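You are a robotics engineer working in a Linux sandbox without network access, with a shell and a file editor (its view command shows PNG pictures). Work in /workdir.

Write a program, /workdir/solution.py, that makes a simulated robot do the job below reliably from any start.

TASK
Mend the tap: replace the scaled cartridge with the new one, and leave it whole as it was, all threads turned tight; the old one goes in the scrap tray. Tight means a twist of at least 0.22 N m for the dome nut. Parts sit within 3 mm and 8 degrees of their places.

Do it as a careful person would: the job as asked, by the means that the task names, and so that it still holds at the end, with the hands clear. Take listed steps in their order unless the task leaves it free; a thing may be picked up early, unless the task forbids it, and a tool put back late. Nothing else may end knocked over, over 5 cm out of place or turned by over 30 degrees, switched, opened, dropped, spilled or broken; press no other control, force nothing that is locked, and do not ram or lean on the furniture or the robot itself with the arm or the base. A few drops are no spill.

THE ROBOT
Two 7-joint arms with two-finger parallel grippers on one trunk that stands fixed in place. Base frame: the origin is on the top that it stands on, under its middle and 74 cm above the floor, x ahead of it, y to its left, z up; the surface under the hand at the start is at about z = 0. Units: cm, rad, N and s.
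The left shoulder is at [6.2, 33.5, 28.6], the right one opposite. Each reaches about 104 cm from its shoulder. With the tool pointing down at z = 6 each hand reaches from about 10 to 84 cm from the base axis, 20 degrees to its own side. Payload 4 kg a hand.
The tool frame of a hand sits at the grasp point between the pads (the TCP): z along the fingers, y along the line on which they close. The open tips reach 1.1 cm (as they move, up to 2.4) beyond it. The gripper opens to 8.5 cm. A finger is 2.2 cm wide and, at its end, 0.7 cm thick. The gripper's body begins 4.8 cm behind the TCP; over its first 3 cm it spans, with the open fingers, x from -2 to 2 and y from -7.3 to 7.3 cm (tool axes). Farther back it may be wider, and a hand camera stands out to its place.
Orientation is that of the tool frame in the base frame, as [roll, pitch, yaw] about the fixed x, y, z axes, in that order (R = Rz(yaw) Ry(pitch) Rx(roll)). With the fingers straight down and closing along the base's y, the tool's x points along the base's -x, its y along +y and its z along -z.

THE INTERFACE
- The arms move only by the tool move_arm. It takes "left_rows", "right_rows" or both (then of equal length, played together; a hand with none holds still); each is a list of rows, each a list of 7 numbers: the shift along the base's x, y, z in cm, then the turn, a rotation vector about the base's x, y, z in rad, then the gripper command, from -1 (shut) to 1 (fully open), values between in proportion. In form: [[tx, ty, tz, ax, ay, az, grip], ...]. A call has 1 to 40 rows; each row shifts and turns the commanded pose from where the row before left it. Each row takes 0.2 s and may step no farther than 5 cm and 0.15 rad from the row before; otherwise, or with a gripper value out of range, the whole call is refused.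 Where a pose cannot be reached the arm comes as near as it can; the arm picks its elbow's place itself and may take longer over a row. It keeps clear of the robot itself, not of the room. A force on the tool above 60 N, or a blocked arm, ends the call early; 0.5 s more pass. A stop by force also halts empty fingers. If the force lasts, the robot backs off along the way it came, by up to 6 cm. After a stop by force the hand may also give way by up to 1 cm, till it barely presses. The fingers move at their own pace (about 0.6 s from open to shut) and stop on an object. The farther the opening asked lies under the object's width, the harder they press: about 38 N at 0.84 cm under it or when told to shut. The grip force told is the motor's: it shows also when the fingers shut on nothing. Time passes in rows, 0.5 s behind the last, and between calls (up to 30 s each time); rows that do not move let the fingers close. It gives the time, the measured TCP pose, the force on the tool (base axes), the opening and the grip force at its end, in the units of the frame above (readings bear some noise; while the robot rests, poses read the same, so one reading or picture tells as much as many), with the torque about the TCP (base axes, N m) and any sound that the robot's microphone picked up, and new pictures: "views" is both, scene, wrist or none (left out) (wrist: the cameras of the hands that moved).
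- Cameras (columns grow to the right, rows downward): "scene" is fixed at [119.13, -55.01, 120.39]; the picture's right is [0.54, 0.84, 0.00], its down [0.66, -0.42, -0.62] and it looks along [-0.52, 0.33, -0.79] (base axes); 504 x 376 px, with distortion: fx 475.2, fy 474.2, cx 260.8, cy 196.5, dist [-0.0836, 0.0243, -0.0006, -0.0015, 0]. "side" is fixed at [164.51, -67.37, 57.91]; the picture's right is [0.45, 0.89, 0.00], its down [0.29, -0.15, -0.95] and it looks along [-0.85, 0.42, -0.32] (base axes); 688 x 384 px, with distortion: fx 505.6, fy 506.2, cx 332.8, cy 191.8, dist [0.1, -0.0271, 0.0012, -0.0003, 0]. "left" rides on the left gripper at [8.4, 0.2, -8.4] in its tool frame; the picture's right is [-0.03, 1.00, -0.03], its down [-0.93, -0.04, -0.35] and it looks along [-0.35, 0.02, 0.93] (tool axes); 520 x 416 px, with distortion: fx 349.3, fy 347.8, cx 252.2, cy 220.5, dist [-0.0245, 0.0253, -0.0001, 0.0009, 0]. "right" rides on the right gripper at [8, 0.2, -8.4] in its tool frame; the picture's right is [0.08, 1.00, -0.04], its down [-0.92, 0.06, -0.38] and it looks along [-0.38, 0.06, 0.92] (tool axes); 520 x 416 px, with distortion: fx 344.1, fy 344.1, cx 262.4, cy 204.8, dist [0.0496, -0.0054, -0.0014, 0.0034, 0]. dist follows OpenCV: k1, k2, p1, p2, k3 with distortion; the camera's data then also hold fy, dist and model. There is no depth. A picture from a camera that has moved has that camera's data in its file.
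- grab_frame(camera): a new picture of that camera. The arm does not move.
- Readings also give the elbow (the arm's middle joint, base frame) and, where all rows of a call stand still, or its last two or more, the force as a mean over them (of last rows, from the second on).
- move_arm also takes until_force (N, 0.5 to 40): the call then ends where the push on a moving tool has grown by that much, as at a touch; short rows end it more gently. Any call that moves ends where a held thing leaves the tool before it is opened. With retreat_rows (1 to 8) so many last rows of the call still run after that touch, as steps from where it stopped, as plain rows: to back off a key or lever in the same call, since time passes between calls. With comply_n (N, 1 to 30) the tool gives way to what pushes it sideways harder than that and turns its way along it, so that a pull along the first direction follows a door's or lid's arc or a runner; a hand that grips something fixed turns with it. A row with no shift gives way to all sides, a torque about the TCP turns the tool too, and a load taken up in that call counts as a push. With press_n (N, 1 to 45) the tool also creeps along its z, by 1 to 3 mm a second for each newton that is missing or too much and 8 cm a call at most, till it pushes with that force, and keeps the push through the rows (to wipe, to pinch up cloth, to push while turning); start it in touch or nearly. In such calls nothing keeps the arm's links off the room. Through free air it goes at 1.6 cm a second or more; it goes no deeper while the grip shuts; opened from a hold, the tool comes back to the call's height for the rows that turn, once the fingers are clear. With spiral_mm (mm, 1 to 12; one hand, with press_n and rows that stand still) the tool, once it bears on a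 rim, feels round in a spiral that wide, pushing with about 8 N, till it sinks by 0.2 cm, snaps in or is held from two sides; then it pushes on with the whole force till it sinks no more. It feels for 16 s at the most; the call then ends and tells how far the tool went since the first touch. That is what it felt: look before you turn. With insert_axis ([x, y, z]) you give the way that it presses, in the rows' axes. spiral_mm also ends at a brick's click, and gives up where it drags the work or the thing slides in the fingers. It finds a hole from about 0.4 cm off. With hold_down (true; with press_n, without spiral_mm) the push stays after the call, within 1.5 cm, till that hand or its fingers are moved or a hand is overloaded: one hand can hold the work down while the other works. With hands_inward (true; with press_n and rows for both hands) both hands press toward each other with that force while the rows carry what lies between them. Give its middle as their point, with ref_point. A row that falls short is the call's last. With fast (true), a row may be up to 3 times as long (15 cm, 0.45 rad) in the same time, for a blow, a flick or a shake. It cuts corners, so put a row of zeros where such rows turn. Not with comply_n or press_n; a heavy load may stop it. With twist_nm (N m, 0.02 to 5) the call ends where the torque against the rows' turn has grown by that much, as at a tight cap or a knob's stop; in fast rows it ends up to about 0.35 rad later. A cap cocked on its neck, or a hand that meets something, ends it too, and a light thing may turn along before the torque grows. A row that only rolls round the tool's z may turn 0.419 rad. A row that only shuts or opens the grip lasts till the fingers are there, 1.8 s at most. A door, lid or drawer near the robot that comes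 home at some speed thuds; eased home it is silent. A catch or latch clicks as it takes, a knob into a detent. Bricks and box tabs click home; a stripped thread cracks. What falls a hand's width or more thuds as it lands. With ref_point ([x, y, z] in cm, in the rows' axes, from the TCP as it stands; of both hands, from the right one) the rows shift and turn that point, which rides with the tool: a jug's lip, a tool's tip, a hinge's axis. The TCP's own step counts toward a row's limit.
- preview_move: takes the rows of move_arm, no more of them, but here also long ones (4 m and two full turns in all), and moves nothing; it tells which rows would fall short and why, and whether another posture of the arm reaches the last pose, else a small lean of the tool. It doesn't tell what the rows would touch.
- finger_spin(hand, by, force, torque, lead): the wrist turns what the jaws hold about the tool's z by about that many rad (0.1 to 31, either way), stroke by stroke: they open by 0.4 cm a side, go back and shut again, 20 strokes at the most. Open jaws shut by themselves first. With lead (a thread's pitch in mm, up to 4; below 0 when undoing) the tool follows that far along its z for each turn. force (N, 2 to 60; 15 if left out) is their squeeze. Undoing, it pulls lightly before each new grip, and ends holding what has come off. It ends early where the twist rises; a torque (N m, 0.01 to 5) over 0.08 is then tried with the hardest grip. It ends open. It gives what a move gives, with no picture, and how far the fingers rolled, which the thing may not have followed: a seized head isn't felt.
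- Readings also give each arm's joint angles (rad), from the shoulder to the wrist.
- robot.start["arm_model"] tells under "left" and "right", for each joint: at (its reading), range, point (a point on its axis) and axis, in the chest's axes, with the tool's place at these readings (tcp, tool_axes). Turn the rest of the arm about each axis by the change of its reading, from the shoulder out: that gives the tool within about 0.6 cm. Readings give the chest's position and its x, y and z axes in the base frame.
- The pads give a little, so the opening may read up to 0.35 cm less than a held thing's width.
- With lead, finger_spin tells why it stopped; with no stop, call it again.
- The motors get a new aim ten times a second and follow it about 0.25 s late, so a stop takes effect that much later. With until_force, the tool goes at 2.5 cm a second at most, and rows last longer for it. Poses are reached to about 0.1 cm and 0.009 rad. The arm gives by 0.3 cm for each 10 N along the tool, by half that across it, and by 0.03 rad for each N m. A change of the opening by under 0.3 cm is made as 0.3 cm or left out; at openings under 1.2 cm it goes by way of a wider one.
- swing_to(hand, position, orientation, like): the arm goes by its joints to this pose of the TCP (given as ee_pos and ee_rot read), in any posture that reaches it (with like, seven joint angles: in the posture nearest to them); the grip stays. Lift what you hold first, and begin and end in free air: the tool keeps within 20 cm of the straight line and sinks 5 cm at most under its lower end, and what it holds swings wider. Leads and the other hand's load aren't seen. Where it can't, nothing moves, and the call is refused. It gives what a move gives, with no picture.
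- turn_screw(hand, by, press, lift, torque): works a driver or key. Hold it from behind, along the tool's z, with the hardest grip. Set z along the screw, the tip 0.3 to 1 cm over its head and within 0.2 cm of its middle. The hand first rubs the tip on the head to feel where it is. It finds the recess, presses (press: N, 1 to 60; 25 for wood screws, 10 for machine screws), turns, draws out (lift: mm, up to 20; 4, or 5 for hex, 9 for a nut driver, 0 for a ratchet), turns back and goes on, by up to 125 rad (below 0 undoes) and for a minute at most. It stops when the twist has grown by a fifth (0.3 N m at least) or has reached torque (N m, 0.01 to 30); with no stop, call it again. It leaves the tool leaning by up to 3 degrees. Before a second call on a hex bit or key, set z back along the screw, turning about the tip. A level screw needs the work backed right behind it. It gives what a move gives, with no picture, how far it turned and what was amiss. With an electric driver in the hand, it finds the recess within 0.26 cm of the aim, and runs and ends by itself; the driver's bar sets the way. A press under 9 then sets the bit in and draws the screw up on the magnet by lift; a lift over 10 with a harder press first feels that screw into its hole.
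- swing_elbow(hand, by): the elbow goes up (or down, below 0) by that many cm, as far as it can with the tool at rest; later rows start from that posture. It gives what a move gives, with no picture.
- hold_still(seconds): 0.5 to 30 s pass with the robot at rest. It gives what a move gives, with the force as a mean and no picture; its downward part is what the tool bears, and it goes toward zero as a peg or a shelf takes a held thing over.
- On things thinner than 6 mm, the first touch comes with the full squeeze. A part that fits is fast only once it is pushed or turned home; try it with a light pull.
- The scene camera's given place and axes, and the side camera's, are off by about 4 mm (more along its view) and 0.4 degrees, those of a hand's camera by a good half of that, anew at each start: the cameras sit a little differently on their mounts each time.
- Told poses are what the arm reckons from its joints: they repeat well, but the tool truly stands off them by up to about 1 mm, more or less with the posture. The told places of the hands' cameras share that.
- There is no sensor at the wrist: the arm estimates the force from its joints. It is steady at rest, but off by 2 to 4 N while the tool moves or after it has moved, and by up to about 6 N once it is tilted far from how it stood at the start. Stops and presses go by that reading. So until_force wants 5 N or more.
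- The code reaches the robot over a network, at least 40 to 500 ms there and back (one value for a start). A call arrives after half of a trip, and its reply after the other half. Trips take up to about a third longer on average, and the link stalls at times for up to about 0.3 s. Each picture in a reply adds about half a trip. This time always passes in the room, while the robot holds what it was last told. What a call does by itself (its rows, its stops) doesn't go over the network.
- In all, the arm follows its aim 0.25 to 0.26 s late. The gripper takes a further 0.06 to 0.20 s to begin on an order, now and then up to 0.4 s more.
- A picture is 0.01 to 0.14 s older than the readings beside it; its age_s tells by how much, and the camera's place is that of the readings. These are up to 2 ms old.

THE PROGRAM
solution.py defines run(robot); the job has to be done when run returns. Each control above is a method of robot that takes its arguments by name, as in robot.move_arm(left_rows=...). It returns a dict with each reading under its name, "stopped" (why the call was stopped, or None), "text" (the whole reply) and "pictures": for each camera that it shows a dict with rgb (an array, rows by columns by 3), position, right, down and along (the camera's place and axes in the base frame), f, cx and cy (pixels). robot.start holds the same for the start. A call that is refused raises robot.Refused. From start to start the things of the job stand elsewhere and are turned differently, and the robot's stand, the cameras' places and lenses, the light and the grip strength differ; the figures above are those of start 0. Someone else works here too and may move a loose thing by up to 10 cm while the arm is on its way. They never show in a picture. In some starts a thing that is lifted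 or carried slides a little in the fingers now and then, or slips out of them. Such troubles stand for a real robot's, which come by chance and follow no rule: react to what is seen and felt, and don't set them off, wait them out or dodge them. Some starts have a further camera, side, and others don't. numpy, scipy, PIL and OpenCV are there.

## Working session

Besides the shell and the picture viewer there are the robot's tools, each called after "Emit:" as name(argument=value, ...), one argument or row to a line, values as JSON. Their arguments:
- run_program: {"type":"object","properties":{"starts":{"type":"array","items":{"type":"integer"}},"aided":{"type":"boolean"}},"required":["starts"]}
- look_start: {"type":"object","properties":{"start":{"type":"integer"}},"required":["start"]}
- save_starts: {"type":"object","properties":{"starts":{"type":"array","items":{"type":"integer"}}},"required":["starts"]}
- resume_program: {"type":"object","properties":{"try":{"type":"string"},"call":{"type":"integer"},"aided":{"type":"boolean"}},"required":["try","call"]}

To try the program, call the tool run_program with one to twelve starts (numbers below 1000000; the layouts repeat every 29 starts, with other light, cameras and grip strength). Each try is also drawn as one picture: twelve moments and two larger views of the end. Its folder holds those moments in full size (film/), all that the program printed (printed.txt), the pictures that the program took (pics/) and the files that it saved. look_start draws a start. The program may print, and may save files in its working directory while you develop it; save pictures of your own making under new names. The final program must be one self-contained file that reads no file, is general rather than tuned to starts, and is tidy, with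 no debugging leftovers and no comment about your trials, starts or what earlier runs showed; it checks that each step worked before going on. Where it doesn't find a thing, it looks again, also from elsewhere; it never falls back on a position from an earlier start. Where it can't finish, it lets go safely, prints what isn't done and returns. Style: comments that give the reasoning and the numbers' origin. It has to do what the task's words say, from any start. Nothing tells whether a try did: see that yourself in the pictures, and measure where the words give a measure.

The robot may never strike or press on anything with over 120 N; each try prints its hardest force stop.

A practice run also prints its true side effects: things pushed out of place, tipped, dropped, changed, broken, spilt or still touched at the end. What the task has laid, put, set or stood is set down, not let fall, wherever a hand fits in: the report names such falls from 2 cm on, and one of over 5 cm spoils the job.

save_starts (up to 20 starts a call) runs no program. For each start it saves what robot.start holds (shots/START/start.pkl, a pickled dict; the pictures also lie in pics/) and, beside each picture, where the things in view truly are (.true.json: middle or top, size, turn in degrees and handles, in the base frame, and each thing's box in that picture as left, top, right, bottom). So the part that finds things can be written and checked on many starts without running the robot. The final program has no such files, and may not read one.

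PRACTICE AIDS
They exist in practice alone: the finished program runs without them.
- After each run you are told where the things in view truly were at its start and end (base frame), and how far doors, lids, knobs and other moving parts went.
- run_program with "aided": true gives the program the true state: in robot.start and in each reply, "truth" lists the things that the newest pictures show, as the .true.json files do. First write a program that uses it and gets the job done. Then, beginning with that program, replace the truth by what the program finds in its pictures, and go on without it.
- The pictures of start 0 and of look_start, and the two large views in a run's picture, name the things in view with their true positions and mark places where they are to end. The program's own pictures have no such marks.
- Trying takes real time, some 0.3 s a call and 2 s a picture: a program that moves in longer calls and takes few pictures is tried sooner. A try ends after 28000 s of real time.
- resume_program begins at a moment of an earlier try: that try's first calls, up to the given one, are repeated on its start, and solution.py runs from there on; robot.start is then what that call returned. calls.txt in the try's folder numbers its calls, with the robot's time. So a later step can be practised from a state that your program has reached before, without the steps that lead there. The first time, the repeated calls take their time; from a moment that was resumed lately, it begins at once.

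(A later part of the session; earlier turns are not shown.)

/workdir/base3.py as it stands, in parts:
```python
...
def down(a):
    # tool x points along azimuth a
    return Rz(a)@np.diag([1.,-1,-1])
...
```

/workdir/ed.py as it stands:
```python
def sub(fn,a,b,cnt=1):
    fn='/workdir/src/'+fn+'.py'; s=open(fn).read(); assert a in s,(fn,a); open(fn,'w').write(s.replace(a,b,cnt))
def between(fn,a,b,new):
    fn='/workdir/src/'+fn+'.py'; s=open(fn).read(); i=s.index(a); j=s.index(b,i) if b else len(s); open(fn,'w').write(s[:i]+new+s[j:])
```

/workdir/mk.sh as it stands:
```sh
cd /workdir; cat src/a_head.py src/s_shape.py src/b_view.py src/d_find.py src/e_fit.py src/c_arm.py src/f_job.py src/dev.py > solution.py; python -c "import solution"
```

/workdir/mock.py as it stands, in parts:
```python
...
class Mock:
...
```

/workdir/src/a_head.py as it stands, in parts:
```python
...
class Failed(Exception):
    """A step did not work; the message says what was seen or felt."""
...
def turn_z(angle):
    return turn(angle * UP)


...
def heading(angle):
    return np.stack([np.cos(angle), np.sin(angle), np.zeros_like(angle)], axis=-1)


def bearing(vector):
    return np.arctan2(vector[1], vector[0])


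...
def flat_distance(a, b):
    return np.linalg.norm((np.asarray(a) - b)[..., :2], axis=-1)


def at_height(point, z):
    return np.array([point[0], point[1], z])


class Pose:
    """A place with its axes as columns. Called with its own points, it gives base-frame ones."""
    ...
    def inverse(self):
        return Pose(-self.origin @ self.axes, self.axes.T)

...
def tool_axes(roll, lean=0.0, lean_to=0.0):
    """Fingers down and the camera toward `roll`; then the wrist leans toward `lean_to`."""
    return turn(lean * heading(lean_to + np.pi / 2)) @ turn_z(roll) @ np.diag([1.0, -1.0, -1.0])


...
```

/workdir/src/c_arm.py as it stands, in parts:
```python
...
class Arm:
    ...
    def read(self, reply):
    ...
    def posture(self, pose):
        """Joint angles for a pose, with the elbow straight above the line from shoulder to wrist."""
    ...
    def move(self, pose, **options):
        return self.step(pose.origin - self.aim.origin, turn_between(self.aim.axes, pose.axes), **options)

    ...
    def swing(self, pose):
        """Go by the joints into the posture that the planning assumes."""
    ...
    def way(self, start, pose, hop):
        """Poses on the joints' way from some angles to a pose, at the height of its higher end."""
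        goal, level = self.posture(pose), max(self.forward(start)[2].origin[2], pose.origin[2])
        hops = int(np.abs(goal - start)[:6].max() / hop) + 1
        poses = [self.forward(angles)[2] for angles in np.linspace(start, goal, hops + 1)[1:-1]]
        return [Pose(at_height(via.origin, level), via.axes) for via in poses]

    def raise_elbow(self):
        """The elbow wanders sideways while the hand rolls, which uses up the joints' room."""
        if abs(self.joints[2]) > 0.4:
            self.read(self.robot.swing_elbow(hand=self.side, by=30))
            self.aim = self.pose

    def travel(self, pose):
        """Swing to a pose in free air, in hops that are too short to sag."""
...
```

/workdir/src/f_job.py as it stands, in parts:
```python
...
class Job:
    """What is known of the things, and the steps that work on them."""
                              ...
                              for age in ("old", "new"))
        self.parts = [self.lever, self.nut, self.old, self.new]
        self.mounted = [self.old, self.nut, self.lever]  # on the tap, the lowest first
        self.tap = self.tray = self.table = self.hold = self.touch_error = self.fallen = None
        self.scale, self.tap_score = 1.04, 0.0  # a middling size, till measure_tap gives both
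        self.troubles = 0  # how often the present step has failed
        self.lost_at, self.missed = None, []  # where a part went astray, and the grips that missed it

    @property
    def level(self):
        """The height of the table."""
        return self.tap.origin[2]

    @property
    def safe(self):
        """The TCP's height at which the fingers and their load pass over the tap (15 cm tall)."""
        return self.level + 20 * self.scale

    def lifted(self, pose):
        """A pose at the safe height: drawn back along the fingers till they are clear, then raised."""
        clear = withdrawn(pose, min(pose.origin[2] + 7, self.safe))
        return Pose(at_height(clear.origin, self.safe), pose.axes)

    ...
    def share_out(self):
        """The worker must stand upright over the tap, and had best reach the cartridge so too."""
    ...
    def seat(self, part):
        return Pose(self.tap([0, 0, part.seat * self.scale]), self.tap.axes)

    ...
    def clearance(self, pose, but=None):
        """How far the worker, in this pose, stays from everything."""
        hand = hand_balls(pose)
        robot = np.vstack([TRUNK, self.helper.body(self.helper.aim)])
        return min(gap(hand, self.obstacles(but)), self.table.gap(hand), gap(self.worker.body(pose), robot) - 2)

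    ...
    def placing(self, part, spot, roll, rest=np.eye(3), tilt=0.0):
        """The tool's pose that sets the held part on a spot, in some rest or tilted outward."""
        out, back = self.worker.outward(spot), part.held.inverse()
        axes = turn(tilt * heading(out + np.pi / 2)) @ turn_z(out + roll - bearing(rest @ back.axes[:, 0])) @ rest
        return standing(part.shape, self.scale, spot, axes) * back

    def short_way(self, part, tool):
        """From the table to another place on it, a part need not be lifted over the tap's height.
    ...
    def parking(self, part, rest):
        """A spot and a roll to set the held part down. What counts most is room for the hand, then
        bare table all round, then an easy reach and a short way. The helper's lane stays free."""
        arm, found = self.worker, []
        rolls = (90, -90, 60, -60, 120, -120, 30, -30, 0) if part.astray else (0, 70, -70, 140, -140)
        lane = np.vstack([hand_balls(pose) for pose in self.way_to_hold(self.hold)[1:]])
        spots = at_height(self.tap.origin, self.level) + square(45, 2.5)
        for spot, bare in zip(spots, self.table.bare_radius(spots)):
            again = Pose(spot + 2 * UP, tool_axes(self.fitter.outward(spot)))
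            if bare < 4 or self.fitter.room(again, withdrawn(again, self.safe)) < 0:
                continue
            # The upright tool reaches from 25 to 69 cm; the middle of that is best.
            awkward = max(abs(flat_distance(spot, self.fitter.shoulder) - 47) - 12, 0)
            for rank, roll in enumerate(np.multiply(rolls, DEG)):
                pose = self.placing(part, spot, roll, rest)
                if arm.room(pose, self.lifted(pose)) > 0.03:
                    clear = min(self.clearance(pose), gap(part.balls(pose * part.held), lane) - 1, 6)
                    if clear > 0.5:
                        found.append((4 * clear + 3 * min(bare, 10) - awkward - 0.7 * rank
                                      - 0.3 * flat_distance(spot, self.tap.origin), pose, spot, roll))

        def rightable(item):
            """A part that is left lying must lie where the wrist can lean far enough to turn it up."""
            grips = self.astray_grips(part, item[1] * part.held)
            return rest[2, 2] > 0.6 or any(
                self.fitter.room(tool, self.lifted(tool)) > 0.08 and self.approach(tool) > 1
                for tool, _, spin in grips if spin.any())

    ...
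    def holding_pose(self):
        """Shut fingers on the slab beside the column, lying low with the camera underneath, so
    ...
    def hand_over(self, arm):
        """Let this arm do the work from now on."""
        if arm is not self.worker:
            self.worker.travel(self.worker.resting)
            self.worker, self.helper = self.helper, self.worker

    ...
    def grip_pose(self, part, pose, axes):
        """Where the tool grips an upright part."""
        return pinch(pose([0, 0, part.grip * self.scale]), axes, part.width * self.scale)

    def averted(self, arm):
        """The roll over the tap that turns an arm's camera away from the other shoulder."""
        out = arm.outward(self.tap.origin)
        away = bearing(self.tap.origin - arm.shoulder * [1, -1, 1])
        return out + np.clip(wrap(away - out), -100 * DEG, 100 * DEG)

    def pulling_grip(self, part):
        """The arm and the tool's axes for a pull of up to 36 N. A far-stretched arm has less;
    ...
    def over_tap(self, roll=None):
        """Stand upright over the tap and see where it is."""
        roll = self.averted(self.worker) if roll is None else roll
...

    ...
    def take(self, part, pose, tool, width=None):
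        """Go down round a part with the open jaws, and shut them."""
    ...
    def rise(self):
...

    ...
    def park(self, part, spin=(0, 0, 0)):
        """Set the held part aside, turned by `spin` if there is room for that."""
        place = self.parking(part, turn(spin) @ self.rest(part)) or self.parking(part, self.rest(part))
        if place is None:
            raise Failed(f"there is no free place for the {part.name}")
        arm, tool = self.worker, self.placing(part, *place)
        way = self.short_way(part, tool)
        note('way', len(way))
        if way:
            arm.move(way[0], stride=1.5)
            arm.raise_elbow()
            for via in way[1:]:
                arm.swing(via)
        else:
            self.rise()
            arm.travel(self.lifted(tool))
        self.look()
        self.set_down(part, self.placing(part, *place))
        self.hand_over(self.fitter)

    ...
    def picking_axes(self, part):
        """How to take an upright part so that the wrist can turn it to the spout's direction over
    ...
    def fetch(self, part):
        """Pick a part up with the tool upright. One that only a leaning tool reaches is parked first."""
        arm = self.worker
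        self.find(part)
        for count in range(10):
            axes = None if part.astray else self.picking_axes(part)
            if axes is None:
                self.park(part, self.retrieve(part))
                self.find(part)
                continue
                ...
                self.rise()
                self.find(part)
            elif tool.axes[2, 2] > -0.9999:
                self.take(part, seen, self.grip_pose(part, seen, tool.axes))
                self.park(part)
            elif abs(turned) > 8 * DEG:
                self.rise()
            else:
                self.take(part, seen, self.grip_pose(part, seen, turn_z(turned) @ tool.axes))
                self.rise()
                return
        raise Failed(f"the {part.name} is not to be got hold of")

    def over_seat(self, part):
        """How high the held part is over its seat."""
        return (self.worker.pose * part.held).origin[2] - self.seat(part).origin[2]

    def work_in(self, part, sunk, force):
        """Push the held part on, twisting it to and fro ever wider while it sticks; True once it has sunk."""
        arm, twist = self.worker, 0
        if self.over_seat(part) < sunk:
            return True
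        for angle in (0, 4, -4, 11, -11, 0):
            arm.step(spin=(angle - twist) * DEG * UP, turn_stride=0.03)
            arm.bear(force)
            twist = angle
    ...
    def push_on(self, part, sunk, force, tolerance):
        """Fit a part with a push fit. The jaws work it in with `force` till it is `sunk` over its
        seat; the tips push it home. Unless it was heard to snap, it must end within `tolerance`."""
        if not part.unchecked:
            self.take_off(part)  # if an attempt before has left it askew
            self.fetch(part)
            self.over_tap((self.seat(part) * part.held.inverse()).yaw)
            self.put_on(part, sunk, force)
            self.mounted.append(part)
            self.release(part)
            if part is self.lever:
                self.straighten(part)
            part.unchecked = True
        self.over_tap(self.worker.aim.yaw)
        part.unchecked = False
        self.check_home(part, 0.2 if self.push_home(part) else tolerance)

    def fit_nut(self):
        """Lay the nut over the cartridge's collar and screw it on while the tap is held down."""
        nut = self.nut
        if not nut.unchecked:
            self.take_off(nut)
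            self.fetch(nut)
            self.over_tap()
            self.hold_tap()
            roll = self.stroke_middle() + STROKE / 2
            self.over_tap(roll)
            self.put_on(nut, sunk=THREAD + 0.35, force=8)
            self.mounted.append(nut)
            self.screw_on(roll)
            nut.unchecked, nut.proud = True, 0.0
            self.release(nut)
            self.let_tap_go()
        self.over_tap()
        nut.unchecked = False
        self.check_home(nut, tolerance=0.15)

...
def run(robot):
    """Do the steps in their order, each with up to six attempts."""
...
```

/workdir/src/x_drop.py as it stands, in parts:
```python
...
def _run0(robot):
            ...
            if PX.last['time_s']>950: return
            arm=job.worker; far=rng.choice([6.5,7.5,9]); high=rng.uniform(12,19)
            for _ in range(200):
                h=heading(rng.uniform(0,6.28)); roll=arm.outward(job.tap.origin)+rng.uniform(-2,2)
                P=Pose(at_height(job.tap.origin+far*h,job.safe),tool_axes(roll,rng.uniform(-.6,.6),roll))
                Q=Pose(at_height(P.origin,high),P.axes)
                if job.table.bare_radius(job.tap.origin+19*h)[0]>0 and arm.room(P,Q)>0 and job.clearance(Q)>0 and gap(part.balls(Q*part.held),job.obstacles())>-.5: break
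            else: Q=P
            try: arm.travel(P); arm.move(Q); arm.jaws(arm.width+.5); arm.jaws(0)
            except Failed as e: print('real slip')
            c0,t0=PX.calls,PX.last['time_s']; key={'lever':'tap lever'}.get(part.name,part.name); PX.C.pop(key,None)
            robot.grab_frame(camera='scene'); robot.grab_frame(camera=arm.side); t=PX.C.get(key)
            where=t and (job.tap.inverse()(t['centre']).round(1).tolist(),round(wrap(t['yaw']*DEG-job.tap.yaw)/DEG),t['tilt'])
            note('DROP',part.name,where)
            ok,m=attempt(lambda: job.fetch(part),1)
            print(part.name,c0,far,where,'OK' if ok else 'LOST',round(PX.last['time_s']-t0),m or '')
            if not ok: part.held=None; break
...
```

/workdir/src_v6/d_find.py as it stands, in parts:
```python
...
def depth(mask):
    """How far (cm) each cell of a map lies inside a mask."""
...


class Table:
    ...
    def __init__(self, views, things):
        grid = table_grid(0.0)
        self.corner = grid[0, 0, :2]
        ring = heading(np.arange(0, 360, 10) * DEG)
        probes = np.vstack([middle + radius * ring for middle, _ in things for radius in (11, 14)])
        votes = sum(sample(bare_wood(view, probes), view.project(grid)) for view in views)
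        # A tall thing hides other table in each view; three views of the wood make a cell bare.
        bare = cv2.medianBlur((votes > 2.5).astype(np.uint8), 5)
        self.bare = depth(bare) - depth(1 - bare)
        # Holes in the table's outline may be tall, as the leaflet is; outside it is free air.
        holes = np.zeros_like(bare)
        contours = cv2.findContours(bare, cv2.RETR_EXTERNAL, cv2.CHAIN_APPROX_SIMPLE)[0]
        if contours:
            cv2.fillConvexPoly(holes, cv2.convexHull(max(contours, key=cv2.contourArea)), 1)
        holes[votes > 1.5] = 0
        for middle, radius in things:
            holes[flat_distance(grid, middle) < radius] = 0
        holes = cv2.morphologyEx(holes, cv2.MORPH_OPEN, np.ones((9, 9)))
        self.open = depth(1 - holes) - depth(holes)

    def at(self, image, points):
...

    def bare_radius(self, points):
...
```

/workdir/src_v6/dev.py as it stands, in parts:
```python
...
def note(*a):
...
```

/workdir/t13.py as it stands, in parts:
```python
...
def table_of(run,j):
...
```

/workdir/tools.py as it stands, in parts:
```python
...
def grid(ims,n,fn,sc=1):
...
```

View /workdir/v/park1.png

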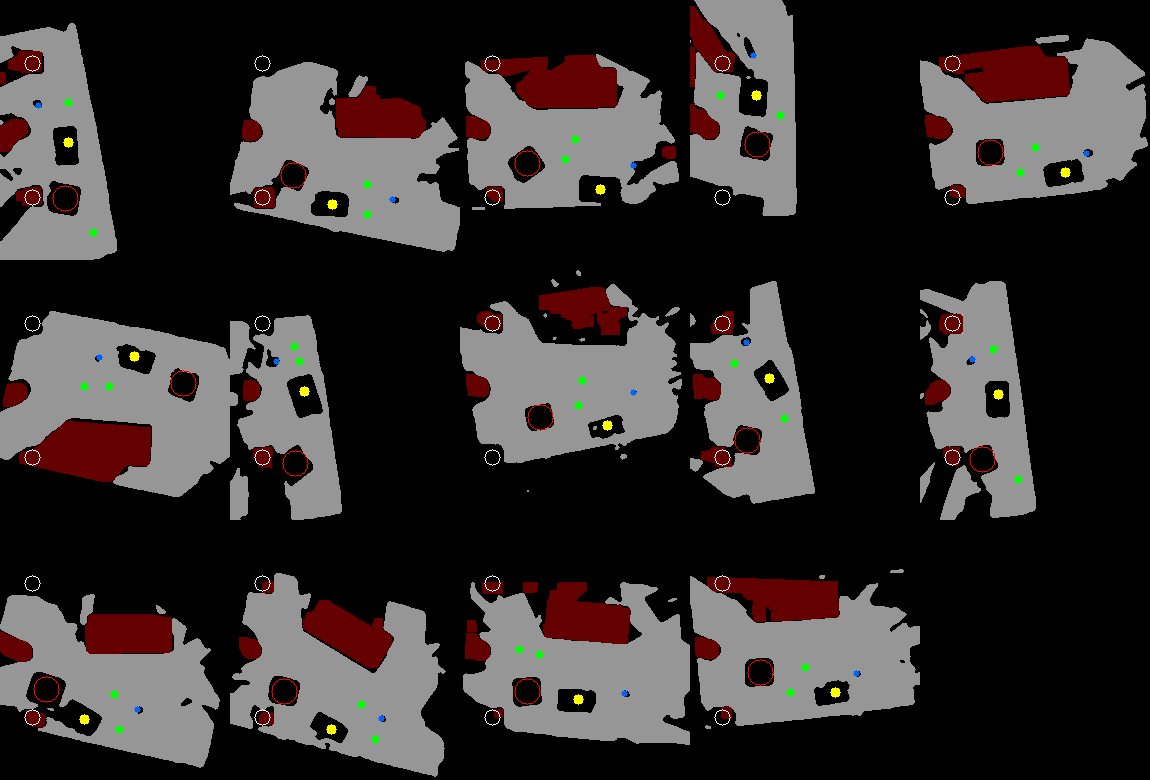

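```bash
cd /workdir && cp -r src src_v7a && python - <<'E'
from ed import *
sub('d_find','''        holes[votes > 1.5] = 0
''','''        self.inland = depth(holes)
        holes[votes > 1.5] = 0
''')
sub('f_job','''        """A spot and a roll to set the held part down. What counts most is room for the hand, then
        bare table all round, then an easy reach and a short way. The helper's lane stays free."""''',
'''        """A spot and a roll to set the held part down. What counts most is room for the hand, then
        bare table all round, then the distance from the table's edge, then an easy reach and a short
        way. The helper's lane stays free."""''')
sub('f_job','''        for spot, bare in zip(spots, self.table.bare_radius(spots)):''','''        for spot, bare, inland in zip(spots, self.table.bare_radius(spots), self.table.at(self.table.inland, spots)):''')
sub('f_job','''                        found.append((4 * clear + 3 * min(bare, 10) - awkward - 0.7 * rank
                                      - 0.3 * flat_distance(spot, self.tap.origin), pose, spot, roll))''','''                        found.append((4 * clear + 3 * min(bare, 8) + 1.3 * min(inland, 25) - awkward - 0.7 * rank
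                                      - 0.3 * flat_distance(spot, self.tap.origin), pose, spot, roll))''')
E
sh mk.sh; cat > t19.py <<'E'
from t13 import *
from mock import Mock
import re
def one(run):
    n=int(run.split('start')[1])%29
    try: d=list(rp2(run,'check_tap'))[0]; j0=job(run,d); d['TT']['new cartridge']['centre']
    except KeyError: return None
    j=M.Job(Mock(n)); j.tap,j.scale,j.tray=M.Pose(j0.tap.origin,j0.tap.axes),j0.scale,j0.tray; T=j.table=table_of(run,j)
    j.new.pose=M.Pose(M.at_height(d['TT']['new cartridge']['centre'],j.level),np.eye(3)); j.share_out(); j.helper.travel(j.helper.resting)
    im=np.dstack([(T.bare>0)*150+ (T.open<0)*100,(T.bare>0)*150,(T.bare>0)*150]).astype(np.uint8).copy()
    px=lambda p:tuple(((np.array(p[:2])-T.corner)/M.CELL).astype(int).tolist())
    cv2.circle(im,px(j.tap.origin),5,(255,255,0),-1); cv2.circle(im,px(j.tray),13,(255,0,0),1); cv2.circle(im,px(j.new.pose.origin),3,(0,100,255),-1)
    for m in re.findall(r'## parking [a-z ]+ (\[.*?\])',open(f'runs/{run}/log.txt').read())[:2]: cv2.circle(im,px(eval(m)),4,(0,255,0),1)
    s=run[9:]
    for part in (j.lever,j.nut):
        if part is j.nut: j.hand_over(j.fitter); ax=M.tool_axes(j.averted(j.worker))
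        else: a,ax=j.pulling_grip(part); j.hand_over(a)
        tool=j.grip_pose(part,j.seat(part),ax); j.worker.swing(j.lifted(tool)); j.helper.swing(j.helper.resting); j.hold=j.holding_pose()
        part.held=tool.inverse()*j.seat(part); pl=j.parking(part,np.eye(3)); P=j.placing(part,*pl); cl=j.clearance(P); part.pose=P*part.held; part.held=None
        j.hand_over(j.fitter); ax=j.picking_axes(part)
        cv2.circle(im,px(pl[0]),4,(255,0,255) if part is j.lever else (0,255,255),-1)
        s+=' | in%.0f b%.0f cl%.1f r%.0f %s'%(T.at(T.inland,pl[0])[0],T.bare_radius(pl[0])[0],cl,M.flat_distance(pl[0],j.fitter.shoulder),'none' if ax is None else 'up' if ax[2,2]<-.9999 else 'LEAN')
    return im[20:280],s
if __name__=='__main__':
    M.note=lambda *a:None
    R=[r for r in Pool(2).map(one,sys.argv[1:],1) if r]
    print('\n'.join(r[1] for r in R)); grid([r[0] for r in R],6,'v/park2.png')
E
python t19.py 036_start3011 036_start3012 036_start3013 036_start3014 036_start3015 036_start3016 036_start3017 036_start3021 036_start3026 037_start2 037_start19 037_start7 037_start3 037_start28 037_start1 037_start24 036_start3037 033_start21
```

```text
3011 | in17 b9 cl5.2 r46 up | in13 b12 cl5.6 r57 up
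3012 | in27 b12 cl6.0 r53 up | in31 b12 cl6.7 r35 up
3013 | in26 b11 cl8.3 r47 up | in36 b13 cl5.6 r56 up
3014 | in37 b9 cl3.3 r50 up | in35 b6 cl1.2 r43 up
3015 | in25 b10 cl6.9 r48 up | in38 b12 cl5.6 r58 up
3016 | in33 b12 cl6.0 r50 up | in35 b14 cl6.2 r41 up
3017 | in12 b10 cl5.7 r57 up | in17 b5 cl2.5 r41 up
3021 | in27 b12 cl6.7 r51 up | in41 b13 cl6.0 r59 up
3026 | in24 b8 cl4.9 r45 up | in26 b7 cl3.0 r36 up
2 | in22 b8 cl3.2 r37 up | in13 b10 cl5.4 r58 up
19 | in27 b13 cl6.1 r43 up | in34 b13 cl6.6 r54 up
7 | in34 b10 cl6.1 r51 up | in38 b11 cl5.9 r36 up
3 | in37 b12 cl6.3 r44 up | in32 b11 cl5.9 r36 up
28 | in26 b11 cl6.9 r48 up | in31 b12 cl5.6 r58 up
1 | in14 b10 cl5.7 r57 up | in26 b6 cl2.0 r40 up
24 | in17 b9 cl5.2 r46 up | in13 b12 cl5.6 r57 up
3037 | in23 b10 cl6.0 r46 up | in25 b8 cl2.1 r39 up
21 | in20 b11 cl6.0 r46 up | in24 b8 cl2.1 r39 up
```

View /workdir/v/park2.png

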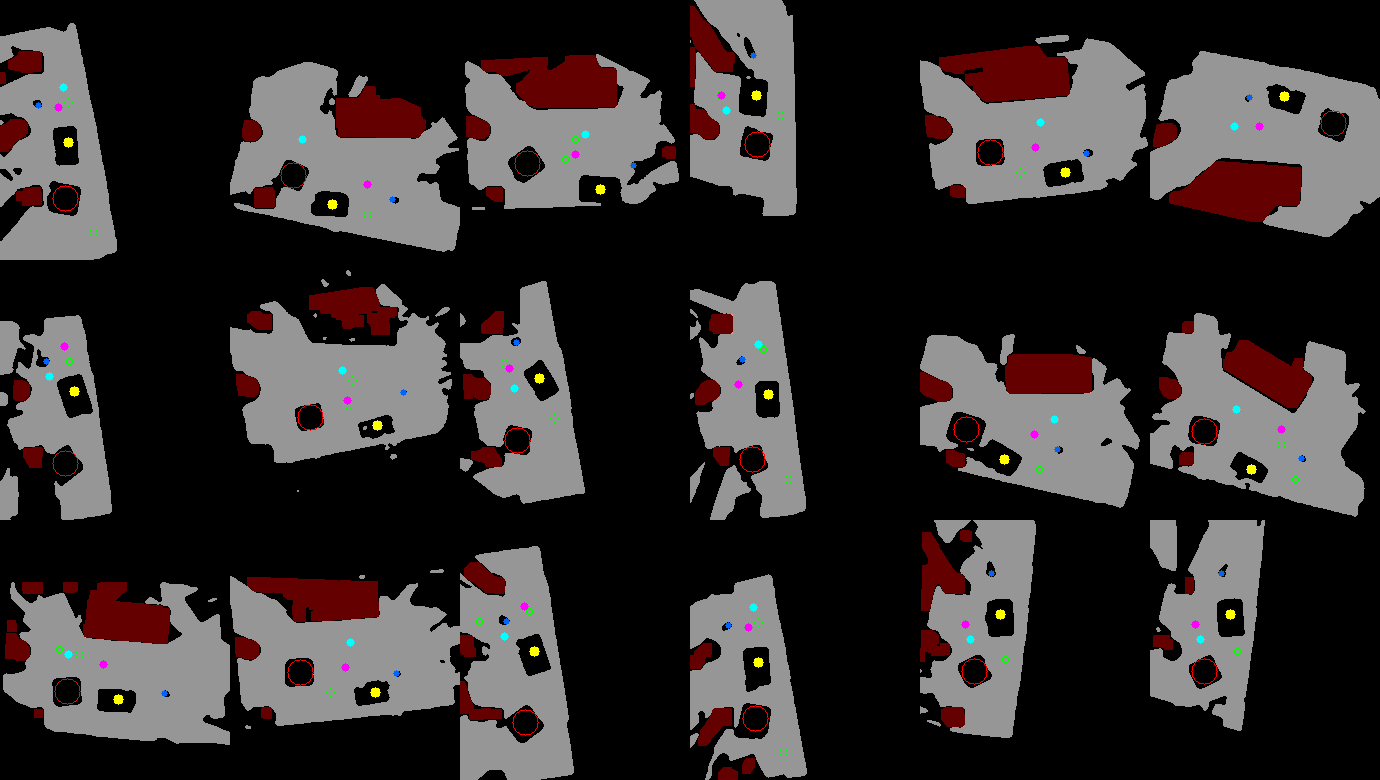

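```bash
cd /workdir && python - <<'E'
from ed import *
sub('f_job','4 * clear + 3 * min(bare, 8) + 1.3 * min(inland, 25) - awkward','4 * clear + 3 * min(bare, 9) + min(inland, 25) - awkward')
sub('f_job','''            arm.move(way[0], stride=1.5)
            arm.raise_elbow()
            for via in way[1:]:
                arm.swing(via)
''','''            arm.follow(way)
''')
sub('c_arm','''    @property
    def resting(self):''','''    def follow(self, way):
        """Go along a straight way. Where the tool leans, swings keep the arm in the planned posture."""
        self.move(way[0], stride=1.5)
        self.raise_elbow()
        if all(via.axes[2, 2] < -0.99 for via in way):
            self.move(way[-1])
        else:
            for via in way[1:]:
                self.swing(via)

    @property
    def resting(self):''')
sub('f_job','''        """Pick a part up with the tool upright. One that''','''        """Take hold of a part with the tool upright. One that''')
sub('f_job','''                self.take(part, seen, self.grip_pose(part, seen, turn_z(turned) @ tool.axes))
                self.rise()
                return
        raise Failed(f"the {part.name} is not to be got hold of")
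''','''                self.take(part, seen, self.grip_pose(part, seen, turn_z(turned) @ tool.axes))
                return
        raise Failed(f"the {part.name} is not to be got hold of")

    def bring(self, part, roll):
        """Carry the held part from the table to over the tap; it goes up only beside the slab."""
        arm, tap = self.worker, self.tap.origin
        side = heading(bearing(arm.aim.origin - tap))
        for far in np.arange(14, flat_distance(arm.aim.origin, tap) + 2, 4):
            way = self.short_way(part, Pose(at_height(tap + far * side, arm.aim.origin[2]), tool_axes(roll)))
            if way:
                note('bring', far, flat_distance(arm.aim.origin, tap))
                arm.follow(way)
                break
        self.rise()
        self.over_tap(roll)
''')
sub('f_job','''            self.over_tap((self.seat(part) * part.held.inverse()).yaw)''','''            self.bring(part, (self.seat(part) * part.held.inverse()).yaw)''')
sub('f_job','''            self.fetch(nut)
            self.over_tap()
''','''            self.fetch(nut)
            self.bring(nut, self.averted(self.worker))
''')
sub('x_drop','try: arm.travel(P);','try: job.rise(); arm.travel(P);')
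E
sh mk.sh; python t19.py 036_start3011 036_start3012 036_start3014 036_start3017 036_start3026 037_start2 037_start19 037_start7 037_start1 036_start3037 033_start21 033_start10 033_start12 033_start18 033_start27
```

```text
3011 | in15 b10 cl5.7 r47 up | in10 b10 cl6.0 r57 up
3012 | in27 b12 cl6.0 r53 up | in31 b12 cl6.7 r35 up
3014 | in37 b9 cl3.3 r50 up | in8 b7 cl4.7 r50 up
3017 | in12 b10 cl5.7 r57 up | in17 b5 cl2.5 r41 up
3026 | in22 b10 cl5.3 r47 up | in26 b7 cl4.0 r36 up
2 | in12 b10 cl5.8 r52 up | in22 b8 cl3.2 r37 up
19 | in27 b13 cl6.1 r43 up | in34 b13 cl6.6 r54 up
7 | in34 b10 cl6.1 r51 up | in38 b11 cl5.9 r36 up
1 | in14 b10 cl5.7 r57 up | in26 b6 cl2.0 r40 up
3037 | in23 b10 cl6.0 r46 up | in25 b8 cl2.1 r39 up
21 | in20 b11 cl6.0 r46 up | in24 b8 cl2.1 r39 up
10 | in21 b10 cl5.3 r47 up | in25 b7 cl4.0 r36 up
12 | in28 b11 cl6.1 r44 up | in31 b9 cl3.5 r51 up
18 | in28 b8 cl2.8 r39 up | in13 b10 cl5.8 r59 up
27 | in14 b10 cl3.3 r50 up | in7 b7 cl4.7 r50 up
```

```bash
cd /workdir; sh mk.sh
```

```text
(no output)
```

Emit:
run_program(
  starts=[2,19,3012,3018,2011,1022,1026,3021,3033,3014,1,3037],
  aided=true,
)

```text
start 2: the program ran to its end; ended at 870 s after 504 calls; force stops 0; side effects: none; picture: runs/038_start2/film.png
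truly, at the start (base frame, cm): mixer tap body middle [29.3, 4.3, 4.8], turned 88.0 degrees; new cartridge middle [16.2, -15.2, 2.6], turned 72.0 degrees; dome nut middle [29.2, 2.4, 10.3], turned -140.0 degrees; tap lever middle [29.3, 5.2, 13.3], turned 88.0 degrees; scrap tray top [21.4, 34.8, -0.2], turned 69.0 degrees; scrap tray middle [21.4, 34.8, 0.6], turned 69.0 degrees
truly, at the end (base frame, cm): mixer tap body middle [29.3, 4.3, 4.8], turned 88.0 degrees; new cartridge middle [29.2, 2.5, 10.5], turned 88.0 degrees; dome nut middle [29.2, 2.4, 10.2], turned 115.0 degrees; tap lever middle [29.3, 5.2, 13.3], turned 88.0 degrees; scaled cartridge middle [22.1, 34.8, 3.0], turned 40.0 degrees; scrap tray top [21.4, 34.8, -0.2], turned 69.0 degrees
Trouble with 'tighten the dome nut': the left arm was stopped: stopped in row 4 (left hand): the held thing left the tool; the commanded pose is now the measured one
The tap is mended.
calls 504 pics 58 cpu 26

start 19: the program ran to its end; ended at 889 s after 504 calls; force stops 0; side effects: none; picture: runs/038_start19/film.png
truly, at the start (base frame, cm): mixer tap body middle [30.6, 33.6, 4.6], turned -148.0 degrees; new cartridge middle [58.9, 29.9, 2.4], turned 175.0 degrees; dome nut middle [32.2, 34.5, 10.0], turned -148.0 degrees; tap lever middle [29.8, 33.1, 13.1], turned -148.0 degrees; scrap tray top [13.1, 19.6, -0.3], turned -162.0 degrees; mixer tap leaflet middle [54.5, -8.2, 12.5], turned 180.0 degrees
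truly, at the end (base frame, cm): mixer tap body middle [30.7, 33.6, 4.6], turned -149.0 degrees; new cartridge middle [32.2, 34.5, 10.3], turned -149.0 degrees; dome nut middle [32.3, 34.6, 10.0], turned -169.0 degrees; tap lever middle [29.9, 33.1, 13.1], turned -149.0 degrees; scaled cartridge middle [13.1, 19.5, 2.8], turned 84.0 degrees; scrap tray top [13.1, 19.6, -0.3], turned -162.0 degrees; baby muslin middle [22.1, -71.1, 13.3], its own corners [[32.4, -54.4, 13.2], [5.3, -60.7, 13.4], [12.1, -87.2, 13.2], [38.3, -81.4, 13.4]], 100% lying open; ironing board middle [19.2, -71.8, -30.9], turned -167.0 degrees
The tap is mended.
calls 504 pics 53 cpu 15

start 3012: the program ran to its end; ended at 1493 s after 641 calls; force stops 0; side effects: none; picture: runs/038_start3012/film.png
truly, at the start (base frame, cm): mixer tap body middle [39.4, 36.9, 4.6], turned -176.0 degrees; new cartridge middle [71.3, 34.8, 2.4], turned 142.0 degrees; dome nut middle [41.3, 37.1, 10.0], turned -176.0 degrees; tap lever middle [38.5, 36.9, 13.2], turned -176.0 degrees; scrap tray top [21.6, 22.5, -0.4], turned -156.0 degrees; mixer tap leaflet middle [63.7, -6.0, 12.5], turned -179.0 degrees; scrap tray middle [21.6, 22.5, 0.3], turned -156.0 degrees
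truly, at the end (base frame, cm): mixer tap body middle [39.4, 37.0, 4.6], turned -176.0 degrees; new cartridge middle [41.1, 37.2, 10.3], turned -176.0 degrees; dome nut middle [41.2, 37.2, 10.0], turned -29.0 degrees; tap lever middle [38.4, 36.9, 13.2], turned -175.0 degrees; scaled cartridge middle [22.3, 23.4, 2.8], turned 83.0 degrees; scrap tray top [21.6, 22.5, -0.4], turned -156.0 degrees; baby muslin middle [29.2, -67.9, 13.2], its own corners [[40.0, -51.6, 13.2], [12.8, -57.1, 13.4], [18.8, -83.8, 13.2], [45.2, -78.7, 13.4]], 100% lying open; ironing board middle [26.3, -68.5, -30.9], turned -168.0 degrees
Trouble with 'fit the lever': the left arm was stopped: stopped in row 9 (left hand): the held thing left the tool; the commanded pose is now the measured one
Trouble with 'fit the lever': the left arm was stopped: stopped in row 11 (left hand): the held thing left the tool; the commanded pose is now the measured one
The tap is mended.
calls 641 pics 75 cpu 115

start 3018: the program ran to its end; ended at 921 s after 497 calls; force stops 0; side effects: none; picture: runs/038_start3018/film.png
truly, at the start (base frame, cm): mixer tap body middle [29.3, 4.3, 4.8], turned 88.0 degrees; new cartridge middle [16.2, -15.2, 2.6], turned 72.0 degrees; dome nut middle [29.2, 2.4, 10.3], turned -140.0 degrees; tap lever middle [29.3, 5.2, 13.3], turned 88.0 degrees; scrap tray top [21.4, 34.8, -0.2], turned 69.0 degrees; scrap tray middle [21.4, 34.8, 0.6], turned 69.0 degrees
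truly, at the end (base frame, cm): mixer tap body middle [29.2, 4.4, 4.8], turned 88.0 degrees; new cartridge middle [29.2, 2.7, 10.5], turned 88.0 degrees; dome nut middle [29.2, 2.5, 10.2], turned 102.0 degrees; tap lever middle [29.3, 5.3, 13.3], turned 88.0 degrees; scaled cartridge middle [20.8, 34.2, 3.0], turned 52.0 degrees; scrap tray top [21.4, 34.8, -0.2], turned 69.0 degrees
Trouble with 'fit the new cartridge': the left arm was stopped: stopped in row 4 (left hand): the held thing left the tool; the commanded pose is now the measured one
The tap is mended.
calls 497 pics 58 cpu 20

start 2011: the program ran to its end; ended at 787 s after 468 calls; force stops 0; side effects: none; picture: runs/038_start2011/film.png
truly, at the start (base frame, cm): mixer tap body middle [30.6, -4.1, 4.4], turned 60.0 degrees; new cartridge middle [18.3, -24.0, 2.2], turned 100.0 degrees; dome nut middle [29.6, -5.8, 9.9], turned 60.0 degrees; tap lever middle [31.1, -3.3, 13.0], turned 60.0 degrees; scaled cartridge middle [29.7, -5.6, 10.1], turned 60.0 degrees; scrap tray top [18.8, 25.0, -0.6], turned 100.0 degrees; scrap tray middle [18.8, 25.0, 0.2], turned 100.0 degrees
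truly, at the end (base frame, cm): mixer tap body middle [30.6, -4.1, 4.4], turned 60.0 degrees; new cartridge middle [29.7, -5.6, 10.1], turned 59.0 degrees; dome nut middle [29.6, -5.7, 9.9], turned 30.0 degrees; tap lever middle [31.1, -3.3, 13.0], turned 59.0 degrees; scaled cartridge middle [19.2, 26.0, 2.6], turned -3.0 degrees; scrap tray top [18.8, 25.0, -0.6], turned 100.0 degrees
The tap is mended.
calls 468 pics 50 cpu 13

start 1022: the program ran to its end; ended at 1269 s after 736 calls; force stops 0; side effects: none; picture: runs/038_start1022/film.png
truly, at the start (base frame, cm): mixer tap body middle [38.9, 38.8, 4.9], turned -151.0 degrees; new cartridge middle [65.6, 34.0, 2.6], turned -142.0 degrees; dome nut middle [40.6, 39.7, 10.8], turned 175.0 degrees; tap lever middle [38.0, 38.3, 13.9], turned -151.0 degrees; scrap tray top [17.1, 20.6, -0.3], turned -169.0 degrees; mixer tap leaflet middle [48.7, -7.5, 12.6], turned -149.0 degrees
truly, at the end (base frame, cm): mixer tap body middle [38.9, 38.8, 4.9], turned -151.0 degrees; new cartridge middle [40.5, 39.7, 10.9], turned -151.0 degrees; dome nut middle [40.6, 39.8, 10.6], turned -158.0 degrees; tap lever middle [38.1, 38.3, 13.9], turned -150.0 degrees; scaled cartridge middle [15.0, 23.3, 1.3], turned 42.0 degrees; scrap tray top [16.7, 20.5, -0.3], turned -168.0 degrees; baby muslin middle [29.5, -67.8, 13.3], its own corners [[39.5, -50.9, 13.3], [12.5, -57.7, 13.4], [19.8, -84.1, 13.3], [45.9, -77.8, 13.4]], 100% lying open; ironing board middle [26.6, -68.5, -30.8], turned -166.0 degrees
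Trouble with 'take the dome nut off': the left arm was stopped: stopped in row 1 (left hand): the held thing left the tool; the commanded pose is now the measured one
Trouble with 'put the old cartridge in the tray': the left arm was stopped: stopped (left hand): the held thing left the tool; the commanded pose is now the measured one
Trouble with 'fit the new cartridge': the new cartridge does not sit at its height
Trouble with 'fit the new cartridge': the left arm was stopped: stopped in row 3 (left hand): the held thing left the tool; the commanded pose is now the measured one
The tap is mended.
calls 736 pics 83 cpu 59

start 1026: the program ran to its end; ended at 2543 s after 989 calls; force stops 0; side effects: none; picture: runs/038_start1026/film.png
truly, at the start (base frame, cm): mixer tap body middle [48.3, 21.9, 5.2], turned -173.0 degrees; new cartridge middle [71.6, 17.3, 3.0], turned 146.0 degrees; dome nut middle [50.2, 22.1, 10.9], turned 143.0 degrees; tap lever middle [47.3, 21.8, 14.0], turned -173.0 degrees; scrap tray top [23.2, 10.9, 0.1], turned 180.0 degrees; mixer tap leaflet middle [49.7, -17.1, 13.0], turned -170.0 degrees; scrap tray middle [23.2, 10.9, 0.9], turned 180.0 degrees
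truly, at the end (base frame, cm): mixer tap body middle [48.3, 22.0, 5.2], turned -173.0 degrees; new cartridge middle [50.0, 22.2, 11.1], turned -173.0 degrees; dome nut middle [50.2, 22.2, 10.8], turned -132.0 degrees; tap lever middle [47.3, 21.9, 14.0], turned -174.0 degrees; scaled cartridge middle [23.5, 11.0, 3.4], turned 83.0 degrees; scrap tray top [23.2, 10.9, 0.1], turned 180.0 degrees; baby muslin middle [13.6, -72.0, 13.7], its own corners [[27.1, -57.7, 13.7], [-0.8, -58.4, 13.8], [0.6, -85.8, 13.7], [27.4, -85.4, 13.8]], 100% lying open; ironing board middle [10.6, -72.1, -30.4], turned -178.0 degrees
Trouble with 'take the dome nut off': the left arm was stopped: stopped in row 9 (left hand): the held thing left the tool; the commanded pose is now the measured one
Trouble with 'fit the lever': the left arm was stopped: stopped in row 8 (left hand): the held thing left the tool; the commanded pose is now the measured one
Trouble with 'fit the lever': the left arm was stopped: stopped in row 4 (left hand): the held thing left the tool; the commanded pose is now the measured one
Trouble with 'fit the lever': the left arm was stopped: stopped in row 8 (left hand): the held thing left the tool; the commanded pose is now the measured one
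Trouble with 'fit the lever': the left arm was stopped: stopped (left hand): the held thing left the tool; the commanded pose is now the measured one
Trouble with 'fit the lever': the left arm was stopped: stopped in row 6 (left hand): the held thing left the tool; the commanded pose is now the measured one
The tap is mended.
calls 989 pics 134 cpu 416

start 3021: the program ran to its end; ended at 1642 s after 839 calls; force stops 0; side effects: none; picture: runs/038_start3021/film.png
truly, at the start (base frame, cm): mixer tap body middle [62.1, 18.2, 5.3], turned 166.0 degrees; new cartridge middle [76.7, 1.2, 3.1], turned 177.0 degrees; dome nut middle [63.9, 17.8, 10.7], turned 166.0 degrees; tap lever middle [61.2, 18.5, 13.8], turned 166.0 degrees; scrap tray top [30.0, 13.5, 0.4], turned 169.0 degrees; scrap tray middle [30.0, 13.5, 1.0], turned 169.0 degrees; mixer tap leaflet middle [52.3, -30.8, 13.2], turned -179.0 degrees
truly, at the end (base frame, cm): mixer tap body middle [62.1, 18.4, 5.3], turned 166.0 degrees; new cartridge middle [63.8, 18.0, 11.0], turned 165.0 degrees; dome nut middle [63.9, 18.0, 10.7], turned -147.0 degrees; tap lever middle [61.2, 18.5, 13.8], turned 169.0 degrees; scaled cartridge middle [30.0, 13.0, 3.5], turned -144.0 degrees; scrap tray top [30.0, 13.5, 0.4], turned 169.0 degrees; baby muslin middle [-0.4, -74.3, 14.0], its own corners [[16.0, -63.6, 13.9], [-11.2, -57.8, 14.1], [-16.2, -84.7, 13.9], [10.0, -90.5, 14.1]], 100% lying open; ironing board middle [-3.3, -73.7, -30.2], turned 168.0 degrees
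Trouble with 'put the old cartridge in the tray': the left arm was stopped: stopped in row 9 (left hand): the held thing left the tool; the commanded pose is now the measured one
Trouble with 'put the old cartridge in the tray': the old cartridge does not come off
Trouble with 'put the old cartridge in the tray': the old cartridge does not come off
Trouble with 'fit the new cartridge': something is in the way under the new cartridge
Trouble with 'fit the new cartridge': the left arm was stopped: stopped in row 4 (left hand): the held thing left the tool; the commanded pose is now the measured one
Trouble with 'fit the lever': the left arm was stopped: stopped in row 4 (left hand): the held thing left the tool; the commanded pose is now the measured one
The tap is mended.
calls 839 pics 91 cpu 55

start 3033: the program ran to its end; ended at 1225 s after 635 calls; force stops 0; side effects: none; picture: runs/038_start3033/film.png
truly, at the start (base frame, cm): mixer tap body middle [26.5, -30.7, 5.4], turned 13.0 degrees; new cartridge middle [18.7, -20.9, 3.0], turned -9.0 degrees; dome nut middle [24.5, -31.1, 11.1], turned 13.0 degrees; tap lever middle [27.4, -30.5, 14.5], turned 13.0 degrees; scaled cartridge middle [24.7, -31.1, 11.4], turned 13.0 degrees; scrap tray top [68.1, -9.8, 0.1], turned 12.0 degrees; scrap tray middle [68.1, -9.8, 0.8], turned 12.0 degrees; mixer tap leaflet middle [42.5, 24.2, 13.0], turned 22.0 degrees
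truly, at the end (base frame, cm): mixer tap body middle [26.4, -30.6, 5.4], turned 13.0 degrees; new cartridge middle [24.7, -31.0, 11.4], turned 13.0 degrees; dome nut middle [24.5, -31.1, 11.1], turned -33.0 degrees; tap lever middle [27.4, -30.4, 14.5], turned 13.0 degrees; scaled cartridge middle [68.0, -9.9, 3.5], turned 53.0 degrees; scrap tray top [68.1, -9.8, 0.1], turned 12.0 degrees
Trouble with 'fit the new cartridge': the left arm was stopped: stopped in row 9 (left hand): the held thing left the tool; the commanded pose is now the measured one
Trouble with 'fit the new cartridge': the left arm was stopped: stopped in row 7 (left hand): the held thing left the tool; the commanded pose is now the measured one
Trouble with 'fit the new cartridge': the left arm was stopped: stopped in row 1 (left hand): the arm was blocked; the commanded pose is now the measured one
The tap is mended.
calls 635 pics 72 cpu 48

start 3014: the program ran to its end; ended at 1039 s after 531 calls; force stops 0; side effects: none; picture: runs/038_start3014/film.png
truly, at the start (base frame, cm): mixer tap body middle [22.9, -15.3, 5.7], turned 93.0 degrees; new cartridge middle [21.5, -37.3, 3.4], turned 91.0 degrees; dome nut middle [23.0, -17.3, 11.7], turned 128.0 degrees; tap lever middle [22.8, -14.3, 14.8], turned 93.0 degrees; scrap tray top [23.9, 7.4, 0.4], turned 101.0 degrees; scrap tray middle [23.9, 7.4, 1.1], turned 101.0 degrees
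truly, at the end (base frame, cm): mixer tap body middle [22.9, -15.2, 5.7], turned 93.0 degrees; new cartridge middle [22.9, -17.1, 11.8], turned 93.0 degrees; dome nut middle [23.0, -17.2, 11.5], turned -100.0 degrees; tap lever middle [22.8, -14.2, 14.8], turned 93.0 degrees; scaled cartridge middle [24.0, 7.2, 3.8], turned 4.0 degrees; scrap tray top [23.9, 7.4, 0.4], turned 101.0 degrees
Trouble with 'fit the new cartridge': the left arm was stopped: stopped in row 4 (left hand): the held thing left the tool; the commanded pose is now the measured one
Trouble with 'tighten the dome nut': the left arm was stopped: stopped in row 4 (left hand): the held thing left the tool; the commanded pose is now the measured one
The tap is mended.
calls 531 pics 66 cpu 42

start 1: the program ran to its end; ended at 1208 s after 575 calls; force stops 0; side effects: none; picture: runs/038_start1/film.png
truly, at the start (base frame, cm): mixer tap body middle [27.7, 2.6, 5.1], turned 71.0 degrees; new cartridge middle [13.0, -14.5, 2.7], turned 90.0 degrees; dome nut middle [27.1, 0.7, 11.1], turned -84.0 degrees; tap lever middle [28.0, 3.6, 14.4], turned 71.0 degrees; scaled cartridge middle [27.1, 0.9, 11.3], turned 71.0 degrees; scrap tray top [22.5, 36.4, -0.3], turned 52.0 degrees; scrap tray middle [22.5, 36.4, 0.3], turned 52.0 degrees
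truly, at the end (base frame, cm): mixer tap body middle [27.7, 2.6, 5.1], turned 71.0 degrees; new cartridge middle [27.1, 0.9, 11.3], turned 71.0 degrees; dome nut middle [27.0, 0.7, 11.0], turned -23.0 degrees; tap lever middle [28.0, 3.6, 14.4], turned 72.0 degrees; scaled cartridge middle [24.1, 36.8, 3.1], turned 47.0 degrees; scrap tray top [22.5, 36.4, -0.3], turned 52.0 degrees
Trouble with 'fit the lever': the left arm was stopped: stopped in row 10 (left hand): the held thing left the tool; the commanded pose is now the measured one
The tap is mended.
calls 575 pics 68 cpu 91

start 3037: the program ran to its end; ended at 818 s after 459 calls; force stops 0; side effects: none; picture: runs/038_start3037/film.png
truly, at the start (base frame, cm): mixer tap body middle [30.4, -15.6, 5.0], turned 86.0 degrees; new cartridge middle [25.8, -38.4, 2.7], turned 115.0 degrees; dome nut middle [30.3, -17.6, 10.9], turned 162.0 degrees; tap lever middle [30.5, -14.6, 14.3], turned 86.0 degrees; scaled cartridge middle [30.3, -17.4, 11.2], turned 86.0 degrees; scrap tray top [17.4, 10.6, -0.3], turned 64.0 degrees
truly, at the end (base frame, cm): mixer tap body middle [30.4, -15.6, 5.0], turned 86.0 degrees; new cartridge middle [30.3, -17.4, 11.2], turned 85.0 degrees; dome nut middle [30.3, -17.6, 10.9], turned -21.0 degrees; tap lever middle [30.5, -14.5, 14.3], turned 87.0 degrees; scaled cartridge middle [17.9, 10.5, 3.1], turned -132.0 degrees; scrap tray top [17.4, 10.6, -0.3], turned 64.0 degrees
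The tap is mended.
calls 459 pics 51 cpu 16
```

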